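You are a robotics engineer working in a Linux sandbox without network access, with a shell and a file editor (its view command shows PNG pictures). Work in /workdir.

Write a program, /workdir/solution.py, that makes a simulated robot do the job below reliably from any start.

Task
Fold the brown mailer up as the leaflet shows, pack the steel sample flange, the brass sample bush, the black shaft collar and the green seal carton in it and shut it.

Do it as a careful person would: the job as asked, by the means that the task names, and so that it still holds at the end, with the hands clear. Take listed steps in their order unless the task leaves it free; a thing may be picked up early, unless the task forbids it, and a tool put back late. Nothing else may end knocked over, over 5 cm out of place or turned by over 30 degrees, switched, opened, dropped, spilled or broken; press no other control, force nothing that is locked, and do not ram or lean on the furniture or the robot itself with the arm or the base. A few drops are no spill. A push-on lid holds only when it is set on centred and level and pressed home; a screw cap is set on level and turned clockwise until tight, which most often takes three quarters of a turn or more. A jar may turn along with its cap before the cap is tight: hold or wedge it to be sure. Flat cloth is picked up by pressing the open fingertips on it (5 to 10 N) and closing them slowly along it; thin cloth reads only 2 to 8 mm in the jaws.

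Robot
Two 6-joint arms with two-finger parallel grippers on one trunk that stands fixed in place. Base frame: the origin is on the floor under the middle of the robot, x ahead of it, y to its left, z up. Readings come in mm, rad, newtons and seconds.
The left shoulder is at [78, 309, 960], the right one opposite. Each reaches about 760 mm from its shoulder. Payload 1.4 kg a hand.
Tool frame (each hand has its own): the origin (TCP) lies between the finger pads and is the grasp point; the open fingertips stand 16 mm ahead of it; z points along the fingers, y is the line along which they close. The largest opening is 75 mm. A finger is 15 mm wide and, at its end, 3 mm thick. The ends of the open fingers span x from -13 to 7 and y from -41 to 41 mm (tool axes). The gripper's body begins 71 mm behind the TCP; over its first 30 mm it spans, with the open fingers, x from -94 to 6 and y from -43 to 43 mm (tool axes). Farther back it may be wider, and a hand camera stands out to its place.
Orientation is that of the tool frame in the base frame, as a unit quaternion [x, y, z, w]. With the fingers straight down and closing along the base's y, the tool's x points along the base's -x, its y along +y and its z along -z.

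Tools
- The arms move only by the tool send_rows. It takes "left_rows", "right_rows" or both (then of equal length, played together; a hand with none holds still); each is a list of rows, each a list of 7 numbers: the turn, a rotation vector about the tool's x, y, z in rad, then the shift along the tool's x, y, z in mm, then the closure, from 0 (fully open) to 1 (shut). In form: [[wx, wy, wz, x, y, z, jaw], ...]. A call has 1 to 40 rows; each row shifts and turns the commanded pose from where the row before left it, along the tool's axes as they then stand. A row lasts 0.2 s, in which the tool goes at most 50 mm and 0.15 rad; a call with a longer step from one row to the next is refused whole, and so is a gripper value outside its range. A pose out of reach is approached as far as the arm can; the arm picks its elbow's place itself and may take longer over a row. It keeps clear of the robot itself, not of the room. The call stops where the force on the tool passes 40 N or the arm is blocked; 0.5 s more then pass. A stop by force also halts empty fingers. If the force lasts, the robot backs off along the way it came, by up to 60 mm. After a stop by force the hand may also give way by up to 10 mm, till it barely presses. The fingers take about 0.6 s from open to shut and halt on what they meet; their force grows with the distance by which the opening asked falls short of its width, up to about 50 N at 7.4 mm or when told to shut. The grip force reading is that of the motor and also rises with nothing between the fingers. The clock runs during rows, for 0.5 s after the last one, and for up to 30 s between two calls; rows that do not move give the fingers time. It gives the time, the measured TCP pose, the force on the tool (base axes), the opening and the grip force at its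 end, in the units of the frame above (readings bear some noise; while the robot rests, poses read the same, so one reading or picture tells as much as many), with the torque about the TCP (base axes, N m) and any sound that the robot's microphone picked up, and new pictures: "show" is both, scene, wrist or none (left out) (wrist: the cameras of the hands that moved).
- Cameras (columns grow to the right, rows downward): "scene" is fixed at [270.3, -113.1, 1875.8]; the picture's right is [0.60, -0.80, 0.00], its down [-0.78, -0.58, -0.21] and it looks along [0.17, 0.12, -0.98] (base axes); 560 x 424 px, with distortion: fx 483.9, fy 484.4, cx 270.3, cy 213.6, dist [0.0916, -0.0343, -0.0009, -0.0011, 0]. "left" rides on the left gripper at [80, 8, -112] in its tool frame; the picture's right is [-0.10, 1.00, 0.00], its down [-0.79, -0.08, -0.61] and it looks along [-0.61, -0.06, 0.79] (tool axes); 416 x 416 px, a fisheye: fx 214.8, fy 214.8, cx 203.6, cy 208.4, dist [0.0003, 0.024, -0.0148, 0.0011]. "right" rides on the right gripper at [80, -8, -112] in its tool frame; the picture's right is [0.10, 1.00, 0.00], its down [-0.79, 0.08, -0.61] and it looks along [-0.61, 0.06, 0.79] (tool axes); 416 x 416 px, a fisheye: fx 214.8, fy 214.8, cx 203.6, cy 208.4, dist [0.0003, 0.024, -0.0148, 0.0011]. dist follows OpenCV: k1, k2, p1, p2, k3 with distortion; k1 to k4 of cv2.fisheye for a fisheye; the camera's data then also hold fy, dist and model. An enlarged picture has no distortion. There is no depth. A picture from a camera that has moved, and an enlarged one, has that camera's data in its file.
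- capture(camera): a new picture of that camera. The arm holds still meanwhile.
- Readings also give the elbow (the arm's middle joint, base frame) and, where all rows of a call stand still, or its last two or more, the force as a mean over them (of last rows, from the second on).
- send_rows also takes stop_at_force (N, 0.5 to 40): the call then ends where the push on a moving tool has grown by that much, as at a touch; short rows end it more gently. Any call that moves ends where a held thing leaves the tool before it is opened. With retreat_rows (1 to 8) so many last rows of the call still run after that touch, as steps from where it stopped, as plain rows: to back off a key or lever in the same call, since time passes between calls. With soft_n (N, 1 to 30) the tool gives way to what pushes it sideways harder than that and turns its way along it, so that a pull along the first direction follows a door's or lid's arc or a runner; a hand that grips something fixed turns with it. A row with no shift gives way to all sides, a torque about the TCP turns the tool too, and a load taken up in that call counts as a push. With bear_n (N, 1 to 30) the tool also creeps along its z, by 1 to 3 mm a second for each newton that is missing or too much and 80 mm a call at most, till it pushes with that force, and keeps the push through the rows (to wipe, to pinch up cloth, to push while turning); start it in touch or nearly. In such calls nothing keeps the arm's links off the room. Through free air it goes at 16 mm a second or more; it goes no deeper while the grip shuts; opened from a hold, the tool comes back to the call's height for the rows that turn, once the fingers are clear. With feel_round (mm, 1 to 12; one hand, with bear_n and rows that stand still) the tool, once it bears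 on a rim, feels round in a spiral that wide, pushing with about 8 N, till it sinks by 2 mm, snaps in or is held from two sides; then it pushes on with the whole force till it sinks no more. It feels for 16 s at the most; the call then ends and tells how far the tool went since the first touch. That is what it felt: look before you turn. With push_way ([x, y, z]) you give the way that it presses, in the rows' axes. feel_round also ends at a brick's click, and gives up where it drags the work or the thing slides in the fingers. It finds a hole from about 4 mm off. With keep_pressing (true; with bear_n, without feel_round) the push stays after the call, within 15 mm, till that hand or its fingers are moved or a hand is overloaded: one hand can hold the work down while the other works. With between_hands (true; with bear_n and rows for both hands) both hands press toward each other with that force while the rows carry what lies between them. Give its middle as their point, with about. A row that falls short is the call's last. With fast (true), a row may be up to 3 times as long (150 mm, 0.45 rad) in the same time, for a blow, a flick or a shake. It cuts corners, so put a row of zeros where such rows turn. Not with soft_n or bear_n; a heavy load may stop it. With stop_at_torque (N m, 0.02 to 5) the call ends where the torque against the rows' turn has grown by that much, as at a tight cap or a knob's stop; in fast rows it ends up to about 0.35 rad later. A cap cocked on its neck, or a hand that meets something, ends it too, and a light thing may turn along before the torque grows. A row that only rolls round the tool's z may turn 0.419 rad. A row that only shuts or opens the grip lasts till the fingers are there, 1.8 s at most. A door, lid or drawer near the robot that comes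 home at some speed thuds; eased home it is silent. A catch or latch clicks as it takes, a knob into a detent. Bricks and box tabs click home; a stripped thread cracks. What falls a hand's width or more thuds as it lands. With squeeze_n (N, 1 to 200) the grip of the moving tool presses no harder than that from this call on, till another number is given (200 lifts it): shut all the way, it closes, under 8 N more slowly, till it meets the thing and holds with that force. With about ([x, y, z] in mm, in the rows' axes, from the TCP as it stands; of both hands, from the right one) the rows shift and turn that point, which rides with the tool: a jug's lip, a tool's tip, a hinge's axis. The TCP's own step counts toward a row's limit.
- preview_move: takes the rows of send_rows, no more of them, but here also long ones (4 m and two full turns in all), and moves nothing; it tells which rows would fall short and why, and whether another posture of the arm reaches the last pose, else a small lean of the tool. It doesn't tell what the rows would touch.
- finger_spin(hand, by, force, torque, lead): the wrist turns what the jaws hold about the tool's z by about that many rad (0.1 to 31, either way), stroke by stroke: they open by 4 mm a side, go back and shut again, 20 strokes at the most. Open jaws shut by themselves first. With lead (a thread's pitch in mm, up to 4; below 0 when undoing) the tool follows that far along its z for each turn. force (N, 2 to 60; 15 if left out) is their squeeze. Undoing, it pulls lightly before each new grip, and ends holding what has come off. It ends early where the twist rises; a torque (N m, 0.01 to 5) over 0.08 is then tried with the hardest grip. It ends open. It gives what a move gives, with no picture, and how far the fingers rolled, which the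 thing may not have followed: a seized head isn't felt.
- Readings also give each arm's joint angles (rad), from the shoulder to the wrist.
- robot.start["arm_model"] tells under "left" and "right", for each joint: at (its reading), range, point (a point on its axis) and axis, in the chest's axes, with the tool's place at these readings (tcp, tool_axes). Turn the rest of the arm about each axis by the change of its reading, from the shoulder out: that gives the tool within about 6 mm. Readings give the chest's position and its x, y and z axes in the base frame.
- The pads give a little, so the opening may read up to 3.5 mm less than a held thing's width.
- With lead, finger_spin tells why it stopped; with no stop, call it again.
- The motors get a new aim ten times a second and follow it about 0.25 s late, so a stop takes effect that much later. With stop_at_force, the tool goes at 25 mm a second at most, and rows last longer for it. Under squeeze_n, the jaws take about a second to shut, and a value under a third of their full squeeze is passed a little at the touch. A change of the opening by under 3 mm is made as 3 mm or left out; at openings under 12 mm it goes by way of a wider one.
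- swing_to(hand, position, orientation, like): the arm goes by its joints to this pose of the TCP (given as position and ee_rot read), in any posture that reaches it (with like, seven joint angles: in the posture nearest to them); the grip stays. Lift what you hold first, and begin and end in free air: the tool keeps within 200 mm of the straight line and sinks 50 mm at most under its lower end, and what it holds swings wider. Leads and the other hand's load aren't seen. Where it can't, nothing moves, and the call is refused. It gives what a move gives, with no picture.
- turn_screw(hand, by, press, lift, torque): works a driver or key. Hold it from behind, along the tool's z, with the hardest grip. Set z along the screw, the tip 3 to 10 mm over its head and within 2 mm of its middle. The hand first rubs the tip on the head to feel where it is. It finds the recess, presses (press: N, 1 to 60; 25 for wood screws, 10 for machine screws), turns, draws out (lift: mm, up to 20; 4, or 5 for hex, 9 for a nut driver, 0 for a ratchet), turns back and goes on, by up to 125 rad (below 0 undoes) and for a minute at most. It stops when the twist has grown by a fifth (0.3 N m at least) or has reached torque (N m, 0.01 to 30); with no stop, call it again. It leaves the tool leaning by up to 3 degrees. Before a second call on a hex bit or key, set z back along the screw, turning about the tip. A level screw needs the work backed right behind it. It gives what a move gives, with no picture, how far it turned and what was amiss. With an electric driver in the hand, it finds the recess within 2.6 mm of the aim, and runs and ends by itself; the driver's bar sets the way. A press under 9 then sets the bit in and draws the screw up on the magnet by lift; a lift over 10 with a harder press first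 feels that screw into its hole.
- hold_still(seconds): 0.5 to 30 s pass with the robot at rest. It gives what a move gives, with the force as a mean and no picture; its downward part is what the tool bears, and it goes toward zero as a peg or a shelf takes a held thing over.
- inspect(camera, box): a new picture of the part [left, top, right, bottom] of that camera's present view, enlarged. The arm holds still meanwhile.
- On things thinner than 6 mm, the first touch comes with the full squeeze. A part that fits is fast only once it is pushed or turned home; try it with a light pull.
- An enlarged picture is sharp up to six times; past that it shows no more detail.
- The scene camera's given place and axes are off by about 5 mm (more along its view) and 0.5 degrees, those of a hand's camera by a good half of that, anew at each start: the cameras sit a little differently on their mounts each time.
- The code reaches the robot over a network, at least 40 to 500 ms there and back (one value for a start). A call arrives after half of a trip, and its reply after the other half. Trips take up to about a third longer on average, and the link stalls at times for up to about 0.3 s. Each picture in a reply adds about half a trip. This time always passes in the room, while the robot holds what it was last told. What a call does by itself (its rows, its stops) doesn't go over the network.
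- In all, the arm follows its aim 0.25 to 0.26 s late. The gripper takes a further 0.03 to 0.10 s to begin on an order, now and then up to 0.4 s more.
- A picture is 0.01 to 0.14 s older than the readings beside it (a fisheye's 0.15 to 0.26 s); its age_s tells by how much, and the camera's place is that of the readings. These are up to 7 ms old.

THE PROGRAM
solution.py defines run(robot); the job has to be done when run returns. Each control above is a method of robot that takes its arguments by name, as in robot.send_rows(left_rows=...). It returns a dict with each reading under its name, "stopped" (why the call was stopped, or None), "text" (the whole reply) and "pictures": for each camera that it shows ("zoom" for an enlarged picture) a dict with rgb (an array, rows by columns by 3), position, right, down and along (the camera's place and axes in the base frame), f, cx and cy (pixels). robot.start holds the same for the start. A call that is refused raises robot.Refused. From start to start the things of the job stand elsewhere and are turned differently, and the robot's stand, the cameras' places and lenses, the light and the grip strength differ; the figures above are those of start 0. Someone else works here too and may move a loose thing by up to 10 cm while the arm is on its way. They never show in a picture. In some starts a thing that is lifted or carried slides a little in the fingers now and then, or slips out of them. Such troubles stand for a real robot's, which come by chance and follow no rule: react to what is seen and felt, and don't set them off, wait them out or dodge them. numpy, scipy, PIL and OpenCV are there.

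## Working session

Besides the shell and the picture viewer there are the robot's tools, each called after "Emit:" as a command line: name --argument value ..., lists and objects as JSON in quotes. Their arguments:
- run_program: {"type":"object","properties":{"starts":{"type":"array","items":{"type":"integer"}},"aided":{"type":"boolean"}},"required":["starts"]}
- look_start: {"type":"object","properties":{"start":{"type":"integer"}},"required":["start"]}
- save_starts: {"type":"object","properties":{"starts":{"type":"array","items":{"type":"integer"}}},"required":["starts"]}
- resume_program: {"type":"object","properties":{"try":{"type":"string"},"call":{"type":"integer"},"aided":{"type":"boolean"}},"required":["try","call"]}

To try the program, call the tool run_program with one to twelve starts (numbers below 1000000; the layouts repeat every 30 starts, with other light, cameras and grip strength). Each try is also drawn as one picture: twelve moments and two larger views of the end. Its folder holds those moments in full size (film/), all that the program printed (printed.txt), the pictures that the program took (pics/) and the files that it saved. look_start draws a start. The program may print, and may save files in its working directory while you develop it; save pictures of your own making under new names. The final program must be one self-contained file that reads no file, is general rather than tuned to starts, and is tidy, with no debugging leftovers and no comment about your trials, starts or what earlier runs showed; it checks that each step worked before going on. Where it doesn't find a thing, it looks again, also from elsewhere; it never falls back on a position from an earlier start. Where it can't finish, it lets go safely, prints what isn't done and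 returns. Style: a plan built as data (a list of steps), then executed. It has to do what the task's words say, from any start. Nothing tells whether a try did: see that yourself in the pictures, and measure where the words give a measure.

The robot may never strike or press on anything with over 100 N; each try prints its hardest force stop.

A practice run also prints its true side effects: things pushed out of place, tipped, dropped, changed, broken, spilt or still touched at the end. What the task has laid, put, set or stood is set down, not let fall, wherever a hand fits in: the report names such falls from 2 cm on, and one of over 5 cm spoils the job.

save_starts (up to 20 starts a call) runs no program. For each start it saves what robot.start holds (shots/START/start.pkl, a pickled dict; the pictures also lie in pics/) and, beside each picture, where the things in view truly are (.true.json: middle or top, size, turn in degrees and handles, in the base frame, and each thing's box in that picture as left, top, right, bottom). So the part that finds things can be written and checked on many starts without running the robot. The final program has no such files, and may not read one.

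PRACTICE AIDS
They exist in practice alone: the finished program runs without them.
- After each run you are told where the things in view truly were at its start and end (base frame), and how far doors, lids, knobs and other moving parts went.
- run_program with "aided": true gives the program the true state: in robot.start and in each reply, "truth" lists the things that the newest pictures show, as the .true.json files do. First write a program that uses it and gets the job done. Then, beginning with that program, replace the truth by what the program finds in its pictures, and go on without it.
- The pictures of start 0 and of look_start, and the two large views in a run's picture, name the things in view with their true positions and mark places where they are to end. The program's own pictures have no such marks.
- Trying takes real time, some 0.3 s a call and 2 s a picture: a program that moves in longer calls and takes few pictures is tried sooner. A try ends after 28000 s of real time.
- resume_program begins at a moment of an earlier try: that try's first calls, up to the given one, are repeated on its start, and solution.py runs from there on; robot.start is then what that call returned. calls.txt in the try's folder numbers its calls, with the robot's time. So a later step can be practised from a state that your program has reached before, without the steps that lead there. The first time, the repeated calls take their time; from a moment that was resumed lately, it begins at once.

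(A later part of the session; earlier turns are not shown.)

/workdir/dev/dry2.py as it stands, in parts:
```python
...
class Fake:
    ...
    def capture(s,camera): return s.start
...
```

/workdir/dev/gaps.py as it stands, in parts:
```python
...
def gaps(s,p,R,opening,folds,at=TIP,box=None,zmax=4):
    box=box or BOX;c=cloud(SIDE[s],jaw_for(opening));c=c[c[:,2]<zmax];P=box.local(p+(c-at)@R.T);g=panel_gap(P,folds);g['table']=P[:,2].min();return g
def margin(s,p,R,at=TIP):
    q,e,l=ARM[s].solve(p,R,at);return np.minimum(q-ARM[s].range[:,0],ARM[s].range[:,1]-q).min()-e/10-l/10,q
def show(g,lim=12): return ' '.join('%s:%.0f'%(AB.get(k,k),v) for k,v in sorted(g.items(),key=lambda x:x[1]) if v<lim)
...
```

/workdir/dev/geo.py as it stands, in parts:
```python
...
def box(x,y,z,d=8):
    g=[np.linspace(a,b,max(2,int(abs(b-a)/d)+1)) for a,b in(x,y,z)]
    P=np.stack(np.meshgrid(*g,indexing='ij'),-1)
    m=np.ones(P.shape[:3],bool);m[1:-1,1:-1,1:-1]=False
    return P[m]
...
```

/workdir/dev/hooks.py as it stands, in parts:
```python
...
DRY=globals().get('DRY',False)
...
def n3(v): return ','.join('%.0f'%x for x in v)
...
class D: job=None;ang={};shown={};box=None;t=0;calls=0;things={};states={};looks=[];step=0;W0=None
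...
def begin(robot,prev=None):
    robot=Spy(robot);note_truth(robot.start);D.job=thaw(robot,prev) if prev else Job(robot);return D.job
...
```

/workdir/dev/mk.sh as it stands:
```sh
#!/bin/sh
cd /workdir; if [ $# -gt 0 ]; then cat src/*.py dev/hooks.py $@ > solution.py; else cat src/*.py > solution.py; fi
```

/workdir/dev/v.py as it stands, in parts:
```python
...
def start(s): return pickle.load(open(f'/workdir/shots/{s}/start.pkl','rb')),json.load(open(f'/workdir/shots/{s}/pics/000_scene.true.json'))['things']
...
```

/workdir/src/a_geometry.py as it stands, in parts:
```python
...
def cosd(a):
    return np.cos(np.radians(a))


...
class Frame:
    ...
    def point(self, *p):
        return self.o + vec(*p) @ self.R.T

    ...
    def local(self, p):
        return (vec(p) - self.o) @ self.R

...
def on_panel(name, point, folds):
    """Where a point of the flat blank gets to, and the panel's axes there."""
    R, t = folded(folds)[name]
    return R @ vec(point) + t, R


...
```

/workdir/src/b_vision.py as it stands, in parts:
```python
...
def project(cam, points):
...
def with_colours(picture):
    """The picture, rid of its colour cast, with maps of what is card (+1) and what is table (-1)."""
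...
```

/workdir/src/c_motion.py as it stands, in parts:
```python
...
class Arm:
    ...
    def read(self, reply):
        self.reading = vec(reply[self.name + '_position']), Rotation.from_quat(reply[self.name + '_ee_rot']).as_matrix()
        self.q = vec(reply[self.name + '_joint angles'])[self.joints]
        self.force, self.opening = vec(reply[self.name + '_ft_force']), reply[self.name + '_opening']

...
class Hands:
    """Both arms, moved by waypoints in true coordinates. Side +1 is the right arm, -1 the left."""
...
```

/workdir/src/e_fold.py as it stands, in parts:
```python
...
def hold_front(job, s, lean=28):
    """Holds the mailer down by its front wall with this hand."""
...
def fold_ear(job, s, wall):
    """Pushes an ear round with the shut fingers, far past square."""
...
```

```bash
cd /workdir; sed -n '/ 8 turn/,$p' runs/057_start5/log.txt | cut -c1-170 | head -120
```

```text
== c187 t370 8 turn the mailer
c189 L -110,-54,129 e0,1,-1 F-2,4,-0 op30
c190 L -76,-55,81 e-0,-1,1 F0,-0,0 op30
c191 L -52,-52,36 e1,1,0 F-2,4,1 op30
c192 L -50,-55,37 e3,-3,2 F-1,-0,2 op2
c193 L -69,79,36 e4,-1,1 F-1,1,0 op2 bw=80 @402,-1,-90,1
   look c196 err -0,-1,0.1
== c196 t393 9 fold the right ears in
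c197 L -52,-56,32 e1,-3,-4 F-0,-2,12 op2 fw=89 @400,0,-90,0
   look c199 err -1,-1,0.1 fw 89(89)
c200 R 171,78,71 e-1,-1,2 F-1,-1,0
c201 R 117,74,16 e1,-1,-3 F0,3,-2
c202 R 116,44,23 e-1,1,-1 F3,4,-1 rbe=28 bw=94
c203 R 100,26,27 e-3,-3,-0 F2,1,-1 rbe=82 bw=88
c204 R 81,32,30 e-2,2,2 F2,1,-2 rbe=116 bw=76
c205 R 65,46,24 e-2,4,3 F2,-2,0 rbe=153 bw=64
c206 R 126,17,50 e-0,0,0 F-0,1,-1 rbe=78
c207 R 171,-73,74 e-0,2,1 F-1,1,-1
c208 R 117,-71,21 e0,0,-2 F0,-1,1
c209 R 114,-43,23 e-3,-1,-0 F1,-3,-0 rfe=32
c210 R 101,-25,25 e-2,2,1 F2,1,0 rfe=79
c211 R 82,-27,21 e-1,-3,-1 F2,0,1 rfe=120
c212 R 67,-39,17 e1,-3,-1 F2,1,0 rfe=162
c213 R 126,-11,47 e0,2,1 F-0,-1,-1 rfe=83
c214 R 128,-13,132 e2,0,2 F-1,-1,-1
   look c217 err -1,-1,-0.1 rfe 82(83) bw 64(65) rbe 74(78)
== c217 t433 10 fold the left ears in
c218 L -49,-55,31 e0,-1,-1 F-0,0,0 op24 fw=86
c219 L -86,-56,107 e-1,-0,-1 F1,1,-2 op24
c220 L -87,-55,131 e-2,1,1 F1,-1,-1 op24
   look c223 err 1,0,-0.1 fw 86(86)
c224 R 77,-54,113 e0,0,-2 F0,1,0 op30
c225 R 76,-54,78 e-1,-0,-2 F0,1,1 op30
c226 R 53,-52,35 e0,1,-1 F1,-1,1 op30
c227 R 51,-50,35 e-2,2,-1 F1,-1,0 op2 @404,1,-90,0
c228 R 55,-50,33 e2,2,-2 F2,-1,16 op2
   look c230 err 1,0,0.3 fw 88(88)
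c231 L -173,86,64 e-1,3,0 F1,-3,0
c232 L -116,77,12 e0,-1,-2 F-0,2,-1
c233 L -116,49,25 e0,1,-0 F-1,5,-2 fw=92 lbe=22 @403,1,-91,4
c234 L -105,47,37 e-2,11,5 F-2,4,-1 lbe=34
c235 L -94,52,36 e-12,15,5 F-5,1,-0 fw=88 lbe=64 @404,1,-91,0
c236 L -107,75,30 e-42,27,7 F-10,0,0 lbe=43 lw=5 @411,-8,-96,0
c237 L -126,24,55 e-0,-0,0 F1,1,-1 lbe=39 lw=1 @409,-8,-95,0
c238 L -172,-74,74 e-0,2,1 F-0,0,-1 bw=84
c239 L -117,-73,22 e-0,-1,-1 F-1,-2,2
c240 L -116,-36,26 e1,7,2 F-0,-3,0 lfe=14
c241 L -106,-28,23 e-2,-1,-1 F-2,-1,1 lfe=40
c242 L -92,-39,16 e-9,-15,-6 F-4,1,2 lfe=52
c243 L -86,-45,10 e-20,-8,-8 F-9,5,2 lfe=68
c244 L -127,-13,47 e-1,0,1 F1,1,-2 lfe=32
c245 L -127,-13,131 e-2,-0,1 F1,-0,-1
c246 lid=1
   look c248 err -0,1,0.1 lfe 82(32) bw 84(84) lbe 104(39)
== c248 t486 11 raise the left side
c249 R 53,-53,36 e0,-0,0 F6,-1,16 op2
   look c251 err 0,0,0.2 fw 90(90) lfe 82(32) lbe 102(39)
c252 L -251,-15,59 e-1,0,-1 F2,-3,1
c253 R 58,-54,41 e-0,-1,-1 F-3,2,-0 op2 L -241,-16,15 e-1,-1,-1 F-1,1,0 ro=8 @410,-10,-95,8
c254 L -194,-17,7 e0,-2,-2 F-1,2,-1
c255 R 56,-53,36 e3,0,0 F3,-0,16 op2 ro=1 li=8 lt=9 lo=4 @411,-11,-96,0
c256 L -154,-16,80 e4,-1,3 F-1,1,0 li=-1 lt=22 lo=0
c257 L -85,-17,101 e1,-2,-1 F0,2,-0
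c258 L -237,-14,69 e-2,1,-1 F1,-2,1
c259 L -236,-15,129 e-1,0,-1 F0,-1,-1
   look c262 err 0,0,0.5 lfe 84(32) bw 82(82) lbe 79(39) lt 9(22) lo 3(0)
TROUBLE Trouble('the left outer panel stands at 3 degrees only')
== c262 t513 11 stand clear
c263 R 54,-54,36 e2,-0,-1 F-2,1,-1 op24
c264 R 69,-55,120 e-1,0,1 F-2,2,-1 op24
c265 R 70,-56,130 e0,-0,0 F-2,0,-0 op24
   look c268 err -0,0,-0.0 lfe 84(32) bw 81(82) lbe 78(39) lt 12(22) li 8(-1) lo 1(0)
== c268 t521 11 raise the left side
   look c272 err -1,0,0.0 fw 86(86) lfe 83(32) lbe 77(39) lt 14(22) li 9(-1)
c273 R 65,-54,118 e0,0,-1 F1,-0,1 op30
c274 R 65,-55,83 e0,-0,-1 F0,0,1 op30
c275 R 52,-53,35 e-1,-0,-1 F1,-2,1 op30
c276 R 51,-51,35 e-2,2,-0 F1,-1,1 op2 @413,-11,-95,0
c277 R 53,-51,34 e-0,2,-2 F0,-0,17 op2
   look c279 err 1,0,-0.2 fw 88(88) lfe 83(32) lbe 77(39) lt 14(22) li 8(-1)
c280 L -251,-14,61 e-1,1,1 F0,-1,1
c281 R 58,-54,40 e-0,1,-2 F-2,2,-0 op2 L -239,-16,15 e1,-1,-1 F1,-2,2 ro=8 bw=81 @412,-15,-95,8
c282 L -194,-15,8 e0,-0,-1 F-1,1,-1
c283 R 54,-55,34 e2,0,-2 F2,1,16 op2 ro=1 @412,-15,-96,0
c284 L -153,-16,79 e5,-1,2 F-1,2,-1 lt=25
c285 L -85,-15,99 e1,-0,-3 F-0,2,-1
c286 L -236,-14,69 e-1,1,-1 F2,-2,1
c287 L -236,-14,127 e-1,1,-3 F0,-2,-0
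   look c290 err 1,0,0.5 lfe 84(32) bw 80(81) lbe 80(39) lt 11(25) li 7(-1) lo 3(0)
TROUBLE Trouble('the left outer panel stands at 3 degrees only')
== c290 t557 11 stand clear
c291 R 50,-54,33 e-0,0,-1 F-1,-1,1 op24
c292 R 68,-56,117 e0,-0,0 F-1,1,-1 op24
c293 R 69,-57,129 e0,-0,-1 F0,-1,-0 op24
   look c296 err -1,1,0.4 lfe 84(32) bw 80(81) lbe 79(39) lt 14(25) li 10(-1) lo 1(0)
== c296 t564 11 raise the left side
   look c300 err -1,0,0.4 fw 86(86) lfe 83(32) lbe 79(39) lt 14(25) li 10(-1)
c301 R 64,-55,118 e-1,-1,-1 F0,1,1 op30
c302 R 63,-55,84 e-2,-1,0 F2,-1,1 op30
c303 R 53,-52,35 e-0,1,-0 F1,-0,1 op30
c304 R 51,-51,35 e-2,2,-0 F0,-0,1 op2 @415,-15,-96,0
c305 R 53,-51,34 e0,1,-1 F1,1,15 op2
   look c307 err 1,1,-0.2 fw 88(88) lfe 83(32) lbe 79(39) lt 14(25) li 9(-1)
c308 L -251,-15,59 e-1,0,-1 F2,-2,-0
c309 R 58,-55,41 e-1,2,-1 F-2,2,-1 op2 L -240,-16,15 e-0,-1,-1 F-0,0,0 ro=8 @414,-18,-96,9
c310 L -194,-16,7 e0,-1,-2 F-0,3,-1
c311 R 54,-55,35 e2,1,-1 F2,-0,15 op2 ro=1 @414,-17,-96,0
c312 L -154,-17,79 e4,-2,2 F-1,2,-1
c313 L -84,-16,100 e2,-1,-1 F-0,2,-2
c314 L -235,-16,71 e-0,-1,1 F2,-2,1
c315 L -236,-15,129 e-1,-0,-1 F-1,-0,0
   look c318 err 1,1,-0.2 lfe 84(32) bw 78(80) lbe 80(39) lt 11(26) li 7(-1) lo 4(0)
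TROUBLE Trouble('the left outer panel stands at 4 degrees only')
== c318 t600 11 stand clear
c319 R 53,-53,33 e1,1,-1 F-1,-0,1 op24
c320 R 70,-57,117 e-0,-0,0 F-1,-1,-1 op24
c321 R 70,-57,130 e-1,0,0 F-0,-0,-2 op24
   look c324 err -1,0,-0.3 lfe 84(32) bw 79(80) lbe 80(39) lt 14(26) li 10(-1) lo 1(0)
== c324 t607 11 raise the left side
   look c328 err -1,0,-0.3 fw 86(86) lfe 83(32) lbe 80(39) lt 15(26) li 10(-1)
```

```bash
cd /workdir; for s in 0 11 18 24 27; do echo "### $s"; sed -n '/ 9 fold the right/,/ 11 raise/p' runs/057_start$s/log.txt | cut -c1-130 | grep -v "op24\|op30" | awk '/10 fold/{f=1} f|| "'$s'"=="24"'; done
```

```text
### 0
== c214 t421 10 fold the left ears in
   look c220 err -0,1,0.6 fw 85(84) rbe 90(48)
c221 R 75,-55,113 e-2,-0,-1 F1,-0,1 op29
c222 R 75,-55,79 e-1,-1,-0 F-0,-0,1 op29
c223 R 52,-53,35 e-1,0,-0 F0,-0,2 op29
c224 R 51,-52,36 e-2,1,0 F2,-1,0 op2 fw=88
c225 R 53,-53,34 e-0,0,-1 F3,-1,17 op2
   look c227 err 0,-0,-0.1 fw 89(88) rbe 89(48)
c228 L -173,79,72 e-1,2,1 F1,-3,1
c229 L -117,72,19 e-0,-1,-1 F-1,2,-2
c230 L -116,41,23 e0,-0,-1 F-3,4,-2 lbe=34
c231 L -101,26,25 e2,-2,-1 F-1,1,-2 lbe=76
c232 L -81,29,28 e2,1,2 F-1,0,-1 lbe=115 bw=78
c233 L -65,45,25 e1,4,3 F-2,-1,-1 lbe=152 bw=66
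c234 L -126,16,50 e-0,0,1 F2,-0,-2 lbe=77
c235 L -172,-73,75 e-0,2,2 F-0,0,-1
c236 L -117,-72,22 e-1,-1,-1 F-1,-2,2
c237 L -114,-43,24 e3,-1,1 F1,-5,0 lfe=30 @402,0,-89,0
c238 L -102,-27,25 e1,-1,1 F-2,-1,1 lfe=73
c239 L -81,-25,22 e2,-0,1 F-1,1,0 lfe=120
c240 L -66,-38,18 e-0,-2,0 F-2,4,0 lfe=161
c241 L -126,-13,47 e0,1,1 F-0,-2,-1 lfe=83
c242 L -126,-13,131 e-0,0,1 F0,0,-3
   look c245 err 2,0,0.4 lfe 81(83) bw 65(66) rbe 89(48) lbe 77(77)
== c245 t471 11 raise the left side
### 11
== c214 t412 10 fold the left ears in
   look c220 err 0,-1,0.0 fw 86(85)
c224 R 52,-51,35 e-1,2,-0 F0,-0,1 op2 @416,2,-89,0
c225 R 53,-52,34 e0,0,-2 F2,-2,14 op2
   look c227 err 1,-2,-0.2 fw 88(88)
c228 L -172,80,64 e-0,-2,1 F2,-5,2
c229 L -117,78,10 e-0,-1,-3 F-0,1,-2
c230 L -115,50,25 e1,1,0 F-2,2,-0 fw=91 lbe=14 @416,2,-89,4
c231 L -106,48,35 e-3,11,4 F-2,3,-1 lbe=22
c232 L -94,52,34 e-12,14,2 F-4,1,0 fw=88 lbe=64 @416,1,-90,0
c233 L -108,75,27 e-42,26,4 F-11,0,3 lbe=46 lw=7 @423,-8,-95,0
c234 L -126,25,54 e0,0,-1 F1,1,-2 lbe=36 @421,-7,-94,0
c235 L -172,-73,73 e-1,3,0 F-1,-1,-1 bw=84
c236 L -118,-70,22 e-1,1,-1 F-1,-2,1
c237 L -115,-38,26 e2,5,2 F-1,-3,2 lfe=16
c238 L -104,-30,23 e-1,-3,-1 F-3,-1,2 lfe=45
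c239 L -91,-42,14 e-8,-17,-8 F-5,-0,2 lfe=54
c240 L -86,-46,7 e-20,-10,-11 F-7,3,1 lfe=69
c241 L -125,-12,46 e1,1,0 F-0,2,-1 lfe=33
c242 L -127,-13,131 e-1,0,1 F0,-0,-2
   look c245 err 1,-2,0.7 lfe 82(33) bw 84(84) lbe 98(36)
== c245 t464 11 raise the left side
### 18
== c250 t482 10 fold the left ears in
   look c256 err 0,2,-0.4 fw 84(84)
c260 R 52,-50,37 e-1,3,2 F2,-1,-0 op2 fw=87 @423,16,-90,1
c261 R 54,-51,33 e1,2,-2 F-0,-1,12 op2
   look c263 err 1,-1,-0.5 fw 89(88)
c264 L -173,81,65 e-1,-0,1 F-0,0,0
c265 L -118,74,9 e-2,-4,-5 F-2,2,-2 lbe=2
c266 L -115,47,25 e2,-0,-1 F-2,4,-2 lbe=27 fw=92 @423,16,-90,4
c267 L -105,44,34 e-2,9,4 F-2,4,-2 lbe=46 @423,16,-90,2
c268 L -95,52,36 e-12,16,5 F-4,2,-2 lbe=66 fw=88 @423,15,-90,0
c269 L -105,74,29 e-39,26,6 F-9,-0,3 lbe=48 lw=12 @430,4,-96,0
c270 L -126,23,53 e0,-1,-2 F1,2,-3 lbe=36 lw=5 @428,5,-94,0
c271 L -171,-75,73 e0,1,0 F0,-0,-1 bw=84
c272 L -116,-72,23 e1,-0,-0 F-1,0,1
c273 L -114,-37,26 e2,5,2 F-3,-3,2 lfe=16
c274 L -104,-30,21 e-1,-3,-3 F-2,-2,1 lfe=41
c275 L -91,-42,13 e-8,-17,-8 F-5,-2,2 lfe=54
c276 L -85,-46,8 e-19,-10,-10 F-8,2,1 lfe=68
c277 L -124,-13,46 e2,-0,-0 F-0,-1,-1 lfe=33
c278 L -125,-14,132 e1,-1,2 F1,0,-2
c279 lid=2
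   look c281 err -0,0,0.0 lfe 82(33) bw 84(84) lbe 98(36)
== c281 t532 11 raise the left side
### 24
== c179 t357 9 fold the right ears in
c180 L -52,-55,32 e1,-2,-3 F0,-1,12 op2
   look c182 err -2,1,-0.2 fw 88(88)
c183 R 172,78,70 e1,-1,1 F-0,-3,0
c184 R 116,74,18 e-0,-1,-1 F1,0,-1
c185 R 115,45,25 e-2,2,1 F1,4,-1 rbe=24 bw=96
c186 R 105,47,35 e2,17,8 F1,5,-2 @419,0,-91,0
c187 R 99,60,45 e16,30,17 F6,3,1
c188 R 102,82,44 e36,39,22 F10,1,2 bw=82 rw=30 @424,12,-87,0
c189 R 126,16,50 e-0,-1,-0 F-1,1,-2 fw=90 rbe=18 rw=11 @419,9,-89,0
c190 R 171,-75,73 e-0,1,0 F0,1,-1
c191 R 117,-71,22 e0,0,-1 F1,-2,1
c192 R 114,-42,24 e-3,1,0 F0,-4,1 rfe=25
c193 R 102,-27,25 e-1,-0,0 F2,-3,1 rfe=61
c194 R 84,-29,21 e1,-4,-1 F3,0,2 rfe=97
c195 R 71,-38,15 e5,-2,-3 F2,4,-2 rfe=146
c196 R 126,-12,46 e0,1,0 F-0,1,-2 rfe=74
c197 R 127,-13,131 e1,-0,1 F-1,-1,-1
   look c200 err -2,1,-0.6 rfe 82(74) bw 85(84) rbe 16(18)
TROUBLE Trouble('the right back ear panel stands at 16 degrees only')
== c200 t394 9 stand clear
   look c206 err -1,1,-0.7 rfe 82(74) bw 85(84) rbe 17(18)
== c206 t402 9 fold the right ears in
   look c210 err -0,2,-0.7 fw 85(84) rfe 82(74)
c214 L -50,-49,38 e3,3,2 F-0,-2,1 op2 fw=87 @424,9,-89,0
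c215 L -51,-51,35 e2,1,-1 F-2,-1,13 op2
   look c217 err -4,1,-0.5 fw 88(87) rfe 82(74)
c218 R 176,65,73 e-0,-1,-0 F-1,-2,1
c219 R 121,61,21 e1,-1,-3 F0,-0,1
c220 R 114,32,19 e0,-4,-5 F3,3,-1 rbe=57
c221 R 97,24,24 e-2,-3,-1 F2,3,-2 rbe=91
c222 R 80,31,25 e-1,2,-0 F1,0,-1 rbe=120 bw=78
c223 R 67,43,21 e1,2,-0 F2,-1,-1 rbe=154 bw=68
c224 R 126,16,47 e0,1,-2 F-1,1,-2 rfe=68 rbe=78
c225 R 126,15,130 e-0,-1,-0 F-1,-0,-0
   look c228 err -2,1,-0.6 rfe 82(68) bw 67(68) rbe 82(78)
== c228 t437 10 fold the left ears in
   look c234 err -0,2,-0.4 fw 84(84) rfe 82(68)
c238 R 53,-52,34 e0,0,-2 F1,-1,1 op2 fw=88 @426,9,-89,0
c239 R 54,-55,31 e1,-2,-4 F3,1,13 op2
   look c241 err -0,-0,-0.8 fw 89(88) rfe 82(68)
c242 L -171,80,68 e1,-1,3 F1,-3,0
c243 L -116,77,12 e1,-1,-3 F0,1,0
c244 L -114,48,26 e2,2,1 F-2,5,-2 lbe=24 @425,9,-89,2
c245 L -104,42,33 e-1,8,3 F-2,3,-2 lbe=52
c246 L -76,35,35 e7,0,4 F-2,2,-3 bw=74 lbe=124 @426,9,-89,0
c247 L -65,49,24 e2,3,1 F-0,-1,2 bw=65 lbe=158
c248 L -126,23,53 e0,1,-1 F1,1,-2 lbe=80
c249 L -170,-73,74 e1,2,0 F1,0,-1
c250 L -116,-69,22 e1,2,-1 F0,-2,1
c251 L -114,-43,24 e3,-1,0 F-1,-4,1 lfe=30
c252 L -101,-25,25 e2,2,1 F-2,-1,1 lfe=79
c253 L -81,-25,21 e2,-0,-1 F-1,2,1 lfe=121
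c254 L -67,-37,17 e-1,-1,-1 F-1,3,-1 lfe=161
c255 L -124,-12,46 e2,1,-0 F1,-0,-1 lfe=83
c256 L -125,-12,132 e1,1,2 F-0,-0,-1
   look c259 err -0,-1,-0.4 rfe 82(68) lfe 82(83) bw 65(65) lbe 83(80)
== c259 t489 11 raise the left side
### 27
== c221 t425 10 fold the left ears in
   look c227 err 0,1,0.2 fw 86(85) rbe 91(48)
c231 R 51,-52,36 e-2,0,1 F1,-2,-0 op2 fw=88
c232 R 54,-53,34 e1,-0,-1 F3,1,15 op2
   look c234 err 1,1,-0.1 fw 88(88) rbe 90(48)
c235 L -172,81,70 e-1,3,-1 F1,-4,1
c236 L -115,74,19 e1,0,-1 F-0,3,-1
c237 L -116,43,25 e1,1,2 F0,0,1 lbe=25
c238 L -101,26,28 e2,-3,2 F-2,2,-2 lbe=79
c239 L -80,29,31 e3,1,4 F-2,1,0 bw=78 lbe=119
c240 L -65,42,24 e1,1,2 F-2,-1,-1 bw=68 lbe=156
c241 L -127,16,50 e-1,0,1 F0,0,-2 lbe=79
c242 L -172,-75,75 e-1,1,2 F-0,0,-0
c243 L -116,-73,23 e0,-2,-0 F-0,-0,1
c244 L -115,-47,24 e2,-5,0 F-1,-4,-0 lfe=29
c245 L -100,-23,27 e3,4,2 F-2,-2,2 lfe=82 @396,27,-91,0
c246 L -81,-27,22 e2,-2,0 F-2,-0,2 lfe=121
c247 L -66,-39,18 e0,-3,0 F-1,3,-0 lfe=161
c248 L -126,-14,48 e-0,-0,1 F1,0,-1 lfe=82
c249 L -127,-15,131 e-1,-2,1 F0,1,-1
   look c252 err 1,1,0.3 lfe 82(82) bw 66(68) rbe 89(48) lbe 78(79)
== c252 t475 11 raise the left side
```

```bash
cd /workdir; cat dev/dry2.py; cat dev/gaps.py
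```

```text
# dry2.py script [start] [-v]: kinematic dry run of src + hooks + script; prints worst margins per step (or per call with -v)
import sys,json,glob,pickle
sys.path.insert(0,'/workdir/dev')
import geo
from scipy.spatial import cKDTree
DRY=True
for f in sorted(glob.glob('/workdir/src/*.py'))+['/workdir/dev/hooks.py']: exec(compile(open(f).read(),f,'exec'))
def seg(a,b,n=12): return a+np.linspace(0,1,n)[:,None]*(b-a)
RAD=np.r_[[60]*12,[47]*12,[47]*12]
def links(P): return np.vstack([seg(P[2],P[3]),seg(P[3],P[4]),seg(P[4],P[5])])
def guard(Pa,Pb): return (np.linalg.norm(links(Pa)[:,None]-links(Pb)[None],axis=2)-RAD[:,None]-RAD[None]).min()
_H={}
def cloud(h,jaw):
    k=(h,round(jaw*15))
    if k not in _H:
        H=geo.hand(h,k[1]/15);f=H['fing'];g=37.5*(1-k[1]/15);t=np.interp(-f[:,2],[-16,5,20,48],[3,7,12,24]);f[1::4,1]=-g-0*t[1::4];f[2::4,1]=g+t[2::4];f[3::4,1]=-g-t[3::4]
        _H[k]=np.vstack(list(H.values())+[geo.cyl((-44,0,-135),(-44,0,-200),38)])
    return _H[k]
_M=geo.cyl((0,0,-30),(0,0,93),30)
def motor(a,q):
    p,R,P,W=a.nominal(q+np.radians(a.flaws[:6]));c5=p+R@vec(-44,0,-166);w=unit(P[4]-c5)
    return np.vstack([c5+_M@axes(w,P[3]-c5).T,geo.cyl(P[3]-W[3]*38,P[3]+W[3]*38,33,12)])+a.flaws[6:9]
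def panel_gap(P,ang):
    o={}
    for n,(R,t) in folded(ang).items():
        Q=(P-t)@R;poly=PANELS[n].outline;lo,hi=poly.min(0),poly.max(0)
        Q=Q[(np.abs(Q[:,2])<30)&(Q[:,:2]>lo-25).all(1)&(Q[:,:2]<hi+25).all(1)]
        if not len(Q): continue
        e=np.roll(poly,-1,0)-poly;r=Q[:,None,:2]-poly[None]
        s=np.clip((r*e).sum(2)/(e*e).sum(1),0,1);d=np.linalg.norm(r-s[...,None]*e,axis=2).min(1)
        c=e[:,0]*r[...,1]-e[:,1]*r[...,0];ins=(c>=0).all(1)|(c<=0).all(1)
        o[n]=np.hypot(np.where(ins,0,d),Q[:,2]-1.5).min()-1.5
    return o
V='-v' in sys.argv;LOW=[];worst={}
class Fake:
    Refused=KeyboardInterrupt
    def __init__(s,n):
        s.start=pickle.load(open(f'/workdir/shots/{n}/start.pkl','rb'));s.start['truth']=[x for c in ('left','right','scene') for x in json.load(open(f'/workdir/shots/{n}/pics/000_{c}.true.json'))['things']]
    def capture(s,camera): return s.start
def _dry_send(self,poses,hold,**kw):
    m=dict(guard=999,hands=99,table=999,minx=999,maxx=0,joint=9,lean=0,motor=99);pg={};job=D.job
    for i in range(len(next(iter(poses.values())))):
        P={};C={}
        for s,a in self.arm.items():
            if s in poses:
                a.told=poses[s][i][:2];a.jaw=poses[s][i][2];a.q=a.track.pop(0);a.reading=a.nominal(a.q)[:2];a.opening=max(75*(1-a.jaw),getattr(a,'thick',2))
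                m['joint']=min(m['joint'],np.minimum(a.q-a.range[:,0],a.range[:,1]-a.q).min());a.qc=a.qcs.pop(0)
            p,R,_=a.true(a.q);c=cloud(a.name,getattr(a,'jaw',0));mo=motor(a,a.q);C[s]=np.vstack([p+c@R.T,mo]);P[s]=a.nominal(getattr(a,'qc',a.q))[2]
            if s in poses:
                body=np.vstack([C[s][:len(c)][c[:,2]<2],mo]);m['table']=min(m['table'],body[:,2].min()-720);LOW.append(body[body[:,2]<748][::5,:2])
                m['minx']=min(m['minx'],(a.told[0]+c@a.told[1].T)[:,0].min(),P[s][3,0]-10);m['maxx']=max(m['maxx'],C[s][:,0].max())
                if job.box and job.folds.get('back',0)>45:
                    g=min(panel_gap(job.box.local(mo),job.folds).values(),default=99);m['motor']=min(m['motor'],g)
                if job.box and job.folds and (V or Free[0]):
                    for n,d in panel_gap(job.box.local(body),job.folds).items(): pg[a.name[0]+'.'+AB.get(n,n)]=min(pg.get(a.name[0]+'.'+AB.get(n,n),99),d)
        m['guard']=min(m['guard'],guard(P[1],P[-1]));m['hands']=min(m['hands'],cKDTree(C[1][::3]).query(C[-1][::3],distance_upper_bound=99)[0].min())
    m['lean']=Lean[0];Lean[0]=0;self.heard+='click'
    bad=m['guard']<35 or m['hands']<12 or m['minx']<190 or m['joint']<.12 or m['lean']>1 or m['motor']<8 or m['maxx']>620 or (Free[0] and (m['table']<35 or min(pg.values(),default=99)<8))
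    fr=[f for f in traceback.extract_stack() if '/src/' in f.filename and 'c_motion' not in f.filename or f.filename.endswith('script')]
    if V or bad: print('  %s%s %s'%('~' if Free[0] else '',''.join(SIDE[s][0] for s in poses),'/'.join('%s:%d'%(f.name,f.lineno) for f in fr[-2:])),'g%.0f h%.0f t%.0f x%.0f..%.0f j%.2f l%.0f m%.0f'%tuple(m.values()),' '.join('%s:%.0f'%x for x in pg.items() if x[1]<8),'<<<' if bad and V else '')
Free=[0];Lean=[0]
_cmd=Arm.command
def command(self,q,aim):
    r=_cmd(self,q,aim);self.__dict__.setdefault('track',[]).append(q+BACKLASH*self.way)
    self.__dict__.setdefault('qcs',[]).append(q+self.true(q,aim.at)[2][:3].T@aim.force/1000/STIFFNESS)
    if not Free[0] or norm(self.true(q,aim.at)[0]-aim.p)<3: Lean[0]=max(Lean[0],np.degrees(norm(turn_of(self.true(q)[1]@aim.R.T))))
    return r
Arm.command=command;Hands.send=_dry_send;Hands.wait=lambda s,t:0;Hands.picture=lambda s,h:None
_swing=Hands.swing
def swing(self,*a,**k):
    Free[0]=1;_swing(self,*a,**k);Free[0]=0
Hands.swing=swing
def _dlook(self,doubtful={},*a,**k): self.folds={**self.folds,**doubtful};return []
Job.look=_dlook
def search_blank(job,cams): job.box=job.box or Frame(D.box[:2],D.box[2])
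def sight_of_blank(*a): return 0
Arm.learn=lambda s,x:np.zeros(9);Arm.corrected=lambda s,c:c
_drag=drag
def drag(job,middle,turn):
    _drag(job,middle,turn);yaw=job.box.yaw+.85*turn;job.box=Frame(middle-rot(Z,yaw)@(0,45,0),yaw)
def find_samples(cam):
    return {n:(D.job.samples.get(n) or Frame(x['centre'],x['yaw']),1) for n,x in D.things.items()}
_check=check_grip
def check_grip(job,name): job.holds[SLOTS[name].side]=name
if __name__=='__main__':
    exec(compile(open(sys.argv[1]).read(),'script','exec'))
    run(Fake(int(sys.argv[2]) if len(sys.argv)>2 and sys.argv[2]!='-v' else 14))
# helpers for static clearance studies: exec after setting sys.argv
import sys;sys.argv=sys.argv[:1]
__name__='x'
exec(open('/workdir/dev/dry2.py').read())
START=pickle.load(open('/workdir/shots/14/start.pkl','rb'));ARM={s:Arm(n,START) for s,n in SIDE.items()};BOX=WORK_PLACE
def gaps(s,p,R,opening,folds,at=TIP,box=None,zmax=4):
    box=box or BOX;c=cloud(SIDE[s],jaw_for(opening));c=c[c[:,2]<zmax];P=box.local(p+(c-at)@R.T);g=panel_gap(P,folds);g['table']=P[:,2].min();return g
def margin(s,p,R,at=TIP):
    q,e,l=ARM[s].solve(p,R,at);return np.minimum(q-ARM[s].range[:,0],ARM[s].range[:,1]-q).min()-e/10-l/10,q
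def show(g,lim=12): return ' '.join('%s:%.0f'%(AB.get(k,k),v) for k,v in sorted(g.items(),key=lambda x:x[1]) if v<lim)
from scipy.ndimage import distance_transform_edt
LO=vec(-200,-170,-9);CELL=1.5;SHAPE=(267,200,160)
def field(f,skip=()):
    occ=np.zeros(SHAPE,bool)
    for n,(R,t) in folded(f).items():
        if n in skip: continue
        o=PANELS[n].outline;g=np.stack(np.meshgrid(np.arange(o[:,0].min(),o[:,0].max()+.1,1),np.arange(o[:,1].min(),o[:,1].max()+.1,1)),-1).reshape(-1,2)
        g=g[[cv2.pointPolygonTest(o.astype(np.float32),tuple(map(float,x)),False)>=0 for x in g]]
        i=np.round((np.c_[g,np.full(len(g),1.5)]@R.T+t-LO)/CELL).astype(int);i=i[((i>=0)&(i<SHAPE)).all(1)];occ[tuple(i.T)]=1
    occ[:,:,:6]=1
    return (distance_transform_edt(~occ)*CELL-1.5).astype(np.float32)
def fgap(F,P): return map_coordinates(F,((P-LO)/CELL).T,order=1,mode='nearest')
LOCKED={'front':88.5,'back':90,'lid':-2,**{f'{s} {k}':v for s in('left','right') for k,v in(('outer',90),('top',82),('inner',98),('front ear',90),('back ear',90))}}
```

```bash
cd /workdir; cat dev/geo.py | sed -n 1,61p | cut -c1-220 | grep -n "def hand" -A22; cat > /tmp/e1.py <<'E'
exec(open('/workdir/dev/gaps.py').read())
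s=1;box=BOX
def hand(a):
    inward, backward, camera = [np.interp(a, (-8, 40, 60, 80, 100, 125, 155), x) for x in ((54, 57, 56, 53, 47, 38, 20), (0, 0, 22, 38, 47, 53, 51), (-8, -8, 10, 30, 30, 15, 10))]
    return box.hand(-s * inward, backward, 270 - s * camera)
name='right back ear'
for b0,true in ((80,95),(64,95)):
  print(b0)
  for a in range(0,160,12):
    sway=10*cosd(a)*np.clip(a/13,0,1)
    p=box.point(on_panel(name,(118,51.5+np.interp(a,(90,148),(22,16)),-3.5),{name:a,'back':b0+sway})[0])
    w=np.interp(a,(0,15,40,80,116,153),(84,95,95,88,76,64))
    g=gaps(s,p,hand(a),0,{'front':88,'back':w,name:a,'lid':1})
    print(a,n3(box.local(p)),'%.0f'%w,show(g,15),'j%.2f'%margin(s,p,hand(a))[0])
E
python3 /tmp/e1.py
```

```text
24:def hand(h,jaw):
25-    s=1 if h=='left' else -1
26-    return {'fing':fingers(jaw),'body':box((-90,12),(-48,48),(-88,-53)),'motor':cyl((-44,0,-88),(-44,0,-135),30),
27-            'cam':box((68,92),(8*s-12,8*s+12),(-124,-100)),'stick':cyl((0,8*s,-95),(75,8*s,-115),6)}
28-def arm(h,K,q,jaw):
29-    p,R,J,P=K.fk(q,True);Wx=J[3:].T
30-    o={k:p+v@R.T for k,v in hand(h,jaw).items()}
31-    c5=p+R@A(-44,0,-166)
32-    o['j5']=cyl(c5-Wx[4]*40,c5+Wx[4]*40,30)
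33-    o['l4']=cyl(P[4],P[4]+(P[3]-c5),25)
34-    o['j4']=cyl(P[3]-Wx[3]*35,P[3]+Wx[3]*35,30)
35-    o['fore']=cyl(P[2],P[3],32,12)
36-    return o
37-def gap(a,b):
38-    best=(1e9,)
39-    for k,u in a.items():
40-        T=cKDTree(u)
41-        for l,v in b.items():
42-            d=T.query(v,distance_upper_bound=min(best[0],300))[0].min()
43-            if d<best[0]: best=(d,k,l)
44-    return best
45-st=pickle.load(open('/workdir/shots/25/start.pkl','rb'))
46-K={h:Kin(st['arm_model'][h],A(st['chest position'])) for h in('left','right')}
80
0 118,60,22 84 rbe:-1 rw:14 j0.59
12 118,51,24 93 rbe:-0 j0.58
24 118,45,24 95 rbe:3 j0.56
36 116,40,24 95 rbe:6 rw:15 j0.55
48 112,35,24 94 rbe:7 rw:12 j0.57
60 108,32,25 92 rbe:6 rw:12 j0.63
72 103,29,26 89 rbe:6 rw:14 j0.73
84 98,28,27 87 rbe:6 j0.71
96 92,28,28 83 rbe:7 j0.58
108 86,29,27 79 rbe:9 j0.50
120 80,31,27 75 rbe:11 rfe:13 j0.47
132 75,33,25 71 rfe:11 rbe:14 j0.52
144 70,37,23 67 rfe:12 rbe:15 j0.61
156 66,42,22 64 fw:11 rfe:12 j0.67
64
0 118,66,19 84 rbe:-1 rw:15 j0.59
12 118,57,23 93 rbe:6 j0.58
24 118,51,25 95 rbe:9 j0.56
36 116,46,26 95 rbe:12 j0.55
48 112,42,28 94 rbe:11 rw:12 j0.57
60 108,39,30 92 rbe:10 rw:11 j0.63
72 103,37,32 89 rbe:9 rw:11 j0.73
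84 98,36,33 87 rbe:7 rw:13 j0.73
96 92,36,33 83 rbe:6 rw:15 j0.63
108 86,37,33 79 rbe:7 rw:14 j0.55
120 80,38,31 75 rbe:8 j0.52
132 75,41,29 71 rbe:10 j0.56
144 70,44,27 67 rbe:11 rfe:14 j0.63
156 66,48,24 64 fw:9 rfe:11 rbe:11 j0.69
```

```bash
cd /workdir; cat >> dev/hooks.py <<'E'
def zoom(job,half=150,at=(0,0,50)):
    cam=with_colours(job.robot.start['pictures']['scene']) if 'scene' in job.robot.start.get('pictures',{}) else None
    if cam is None:
        if not hasattr(D,'scene'): D.scene=with_colours(job.robot.capture(camera='scene')['pictures']['scene'])
        cam=D.scene
    c=project(cam,job.box.point(*at));h=half*.45;job.robot.inspect(camera='scene',box=[int(c[0]-h),int(c[1]-h),int(c[0]+h),int(c[1]+h)])
def film(job,*cams,**kw):
    inner=Hands.send
    def send(self,*a,**k):
        inner(self,*a,**k)
        if DRY: return
        for c in cams: zoom(job,**kw) if c=='zoom' else job.robot.capture(camera=c)
    Hands.send=send
    return lambda:setattr(Hands,'send',inner)
E
cat > dev/u2.py <<'E'
def run(robot):
    job=begin(robot,'057_start5');hold_front(job,1);film(job,'zoom','right','left',at=(-90,40,50),half=120);fold_ear(job,-1,'back')
E
sh dev/mk.sh dev/u2.py; grep -n "^== c217" runs/057_start5/log.txt; sed -n 215,218p runs/057_start5/calls.txt; cat dev/sheet.py
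```

```text
162:== c217 t433 10 fold the left ears in
215 432.8 s send_rows
216 433.0 s capture
217 433.2 s capture
218 437.0 s send_rows
import sys,glob,os
from PIL import Image,ImageDraw
# sheet.py [run] [first] [last] [cols] [scale]
run=sys.argv[1] if len(sys.argv)>1 and sys.argv[1]!='-' else sorted(glob.glob('/workdir/runs/*'),key=os.path.getmtime)[-1]
if not os.path.isdir(run): run=glob.glob('/workdir/runs/'+run+'*')[0]
a=int(sys.argv[2]) if len(sys.argv)>2 else 1;b=int(sys.argv[3]) if len(sys.argv)>3 else 9999
cols=int(sys.argv[4]) if len(sys.argv)>4 else 3;sc=float(sys.argv[5]) if len(sys.argv)>5 else 1
f=[x for x in sorted(glob.glob(run+'/pics/*.png')) if a<=int(os.path.basename(x).split('_')[0])<=b]
if len(sys.argv)>6: f=[x for x in f if any(k in x for k in sys.argv[6].split(','))]
ims=[Image.open(x).convert('RGB') for x in f];w=int(max(i.width for i in ims)*sc);h=int(424*sc)
cols=min(cols,len(f))
W=Image.new('RGB',(w*cols,h*((len(f)+cols-1)//cols)))
for i,(x,im) in enumerate(zip(f,ims)):
    im=im.resize((int(im.width*sc),int(im.height*sc)),Image.LANCZOS);ImageDraw.Draw(im).text((3,3),os.path.basename(x)[:-4],fill=(255,0,0));W.paste(im,(w*(i%cols),h*(i//cols)))
W.save('/tmp/a.png');print(run,len(f),W.size)
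```

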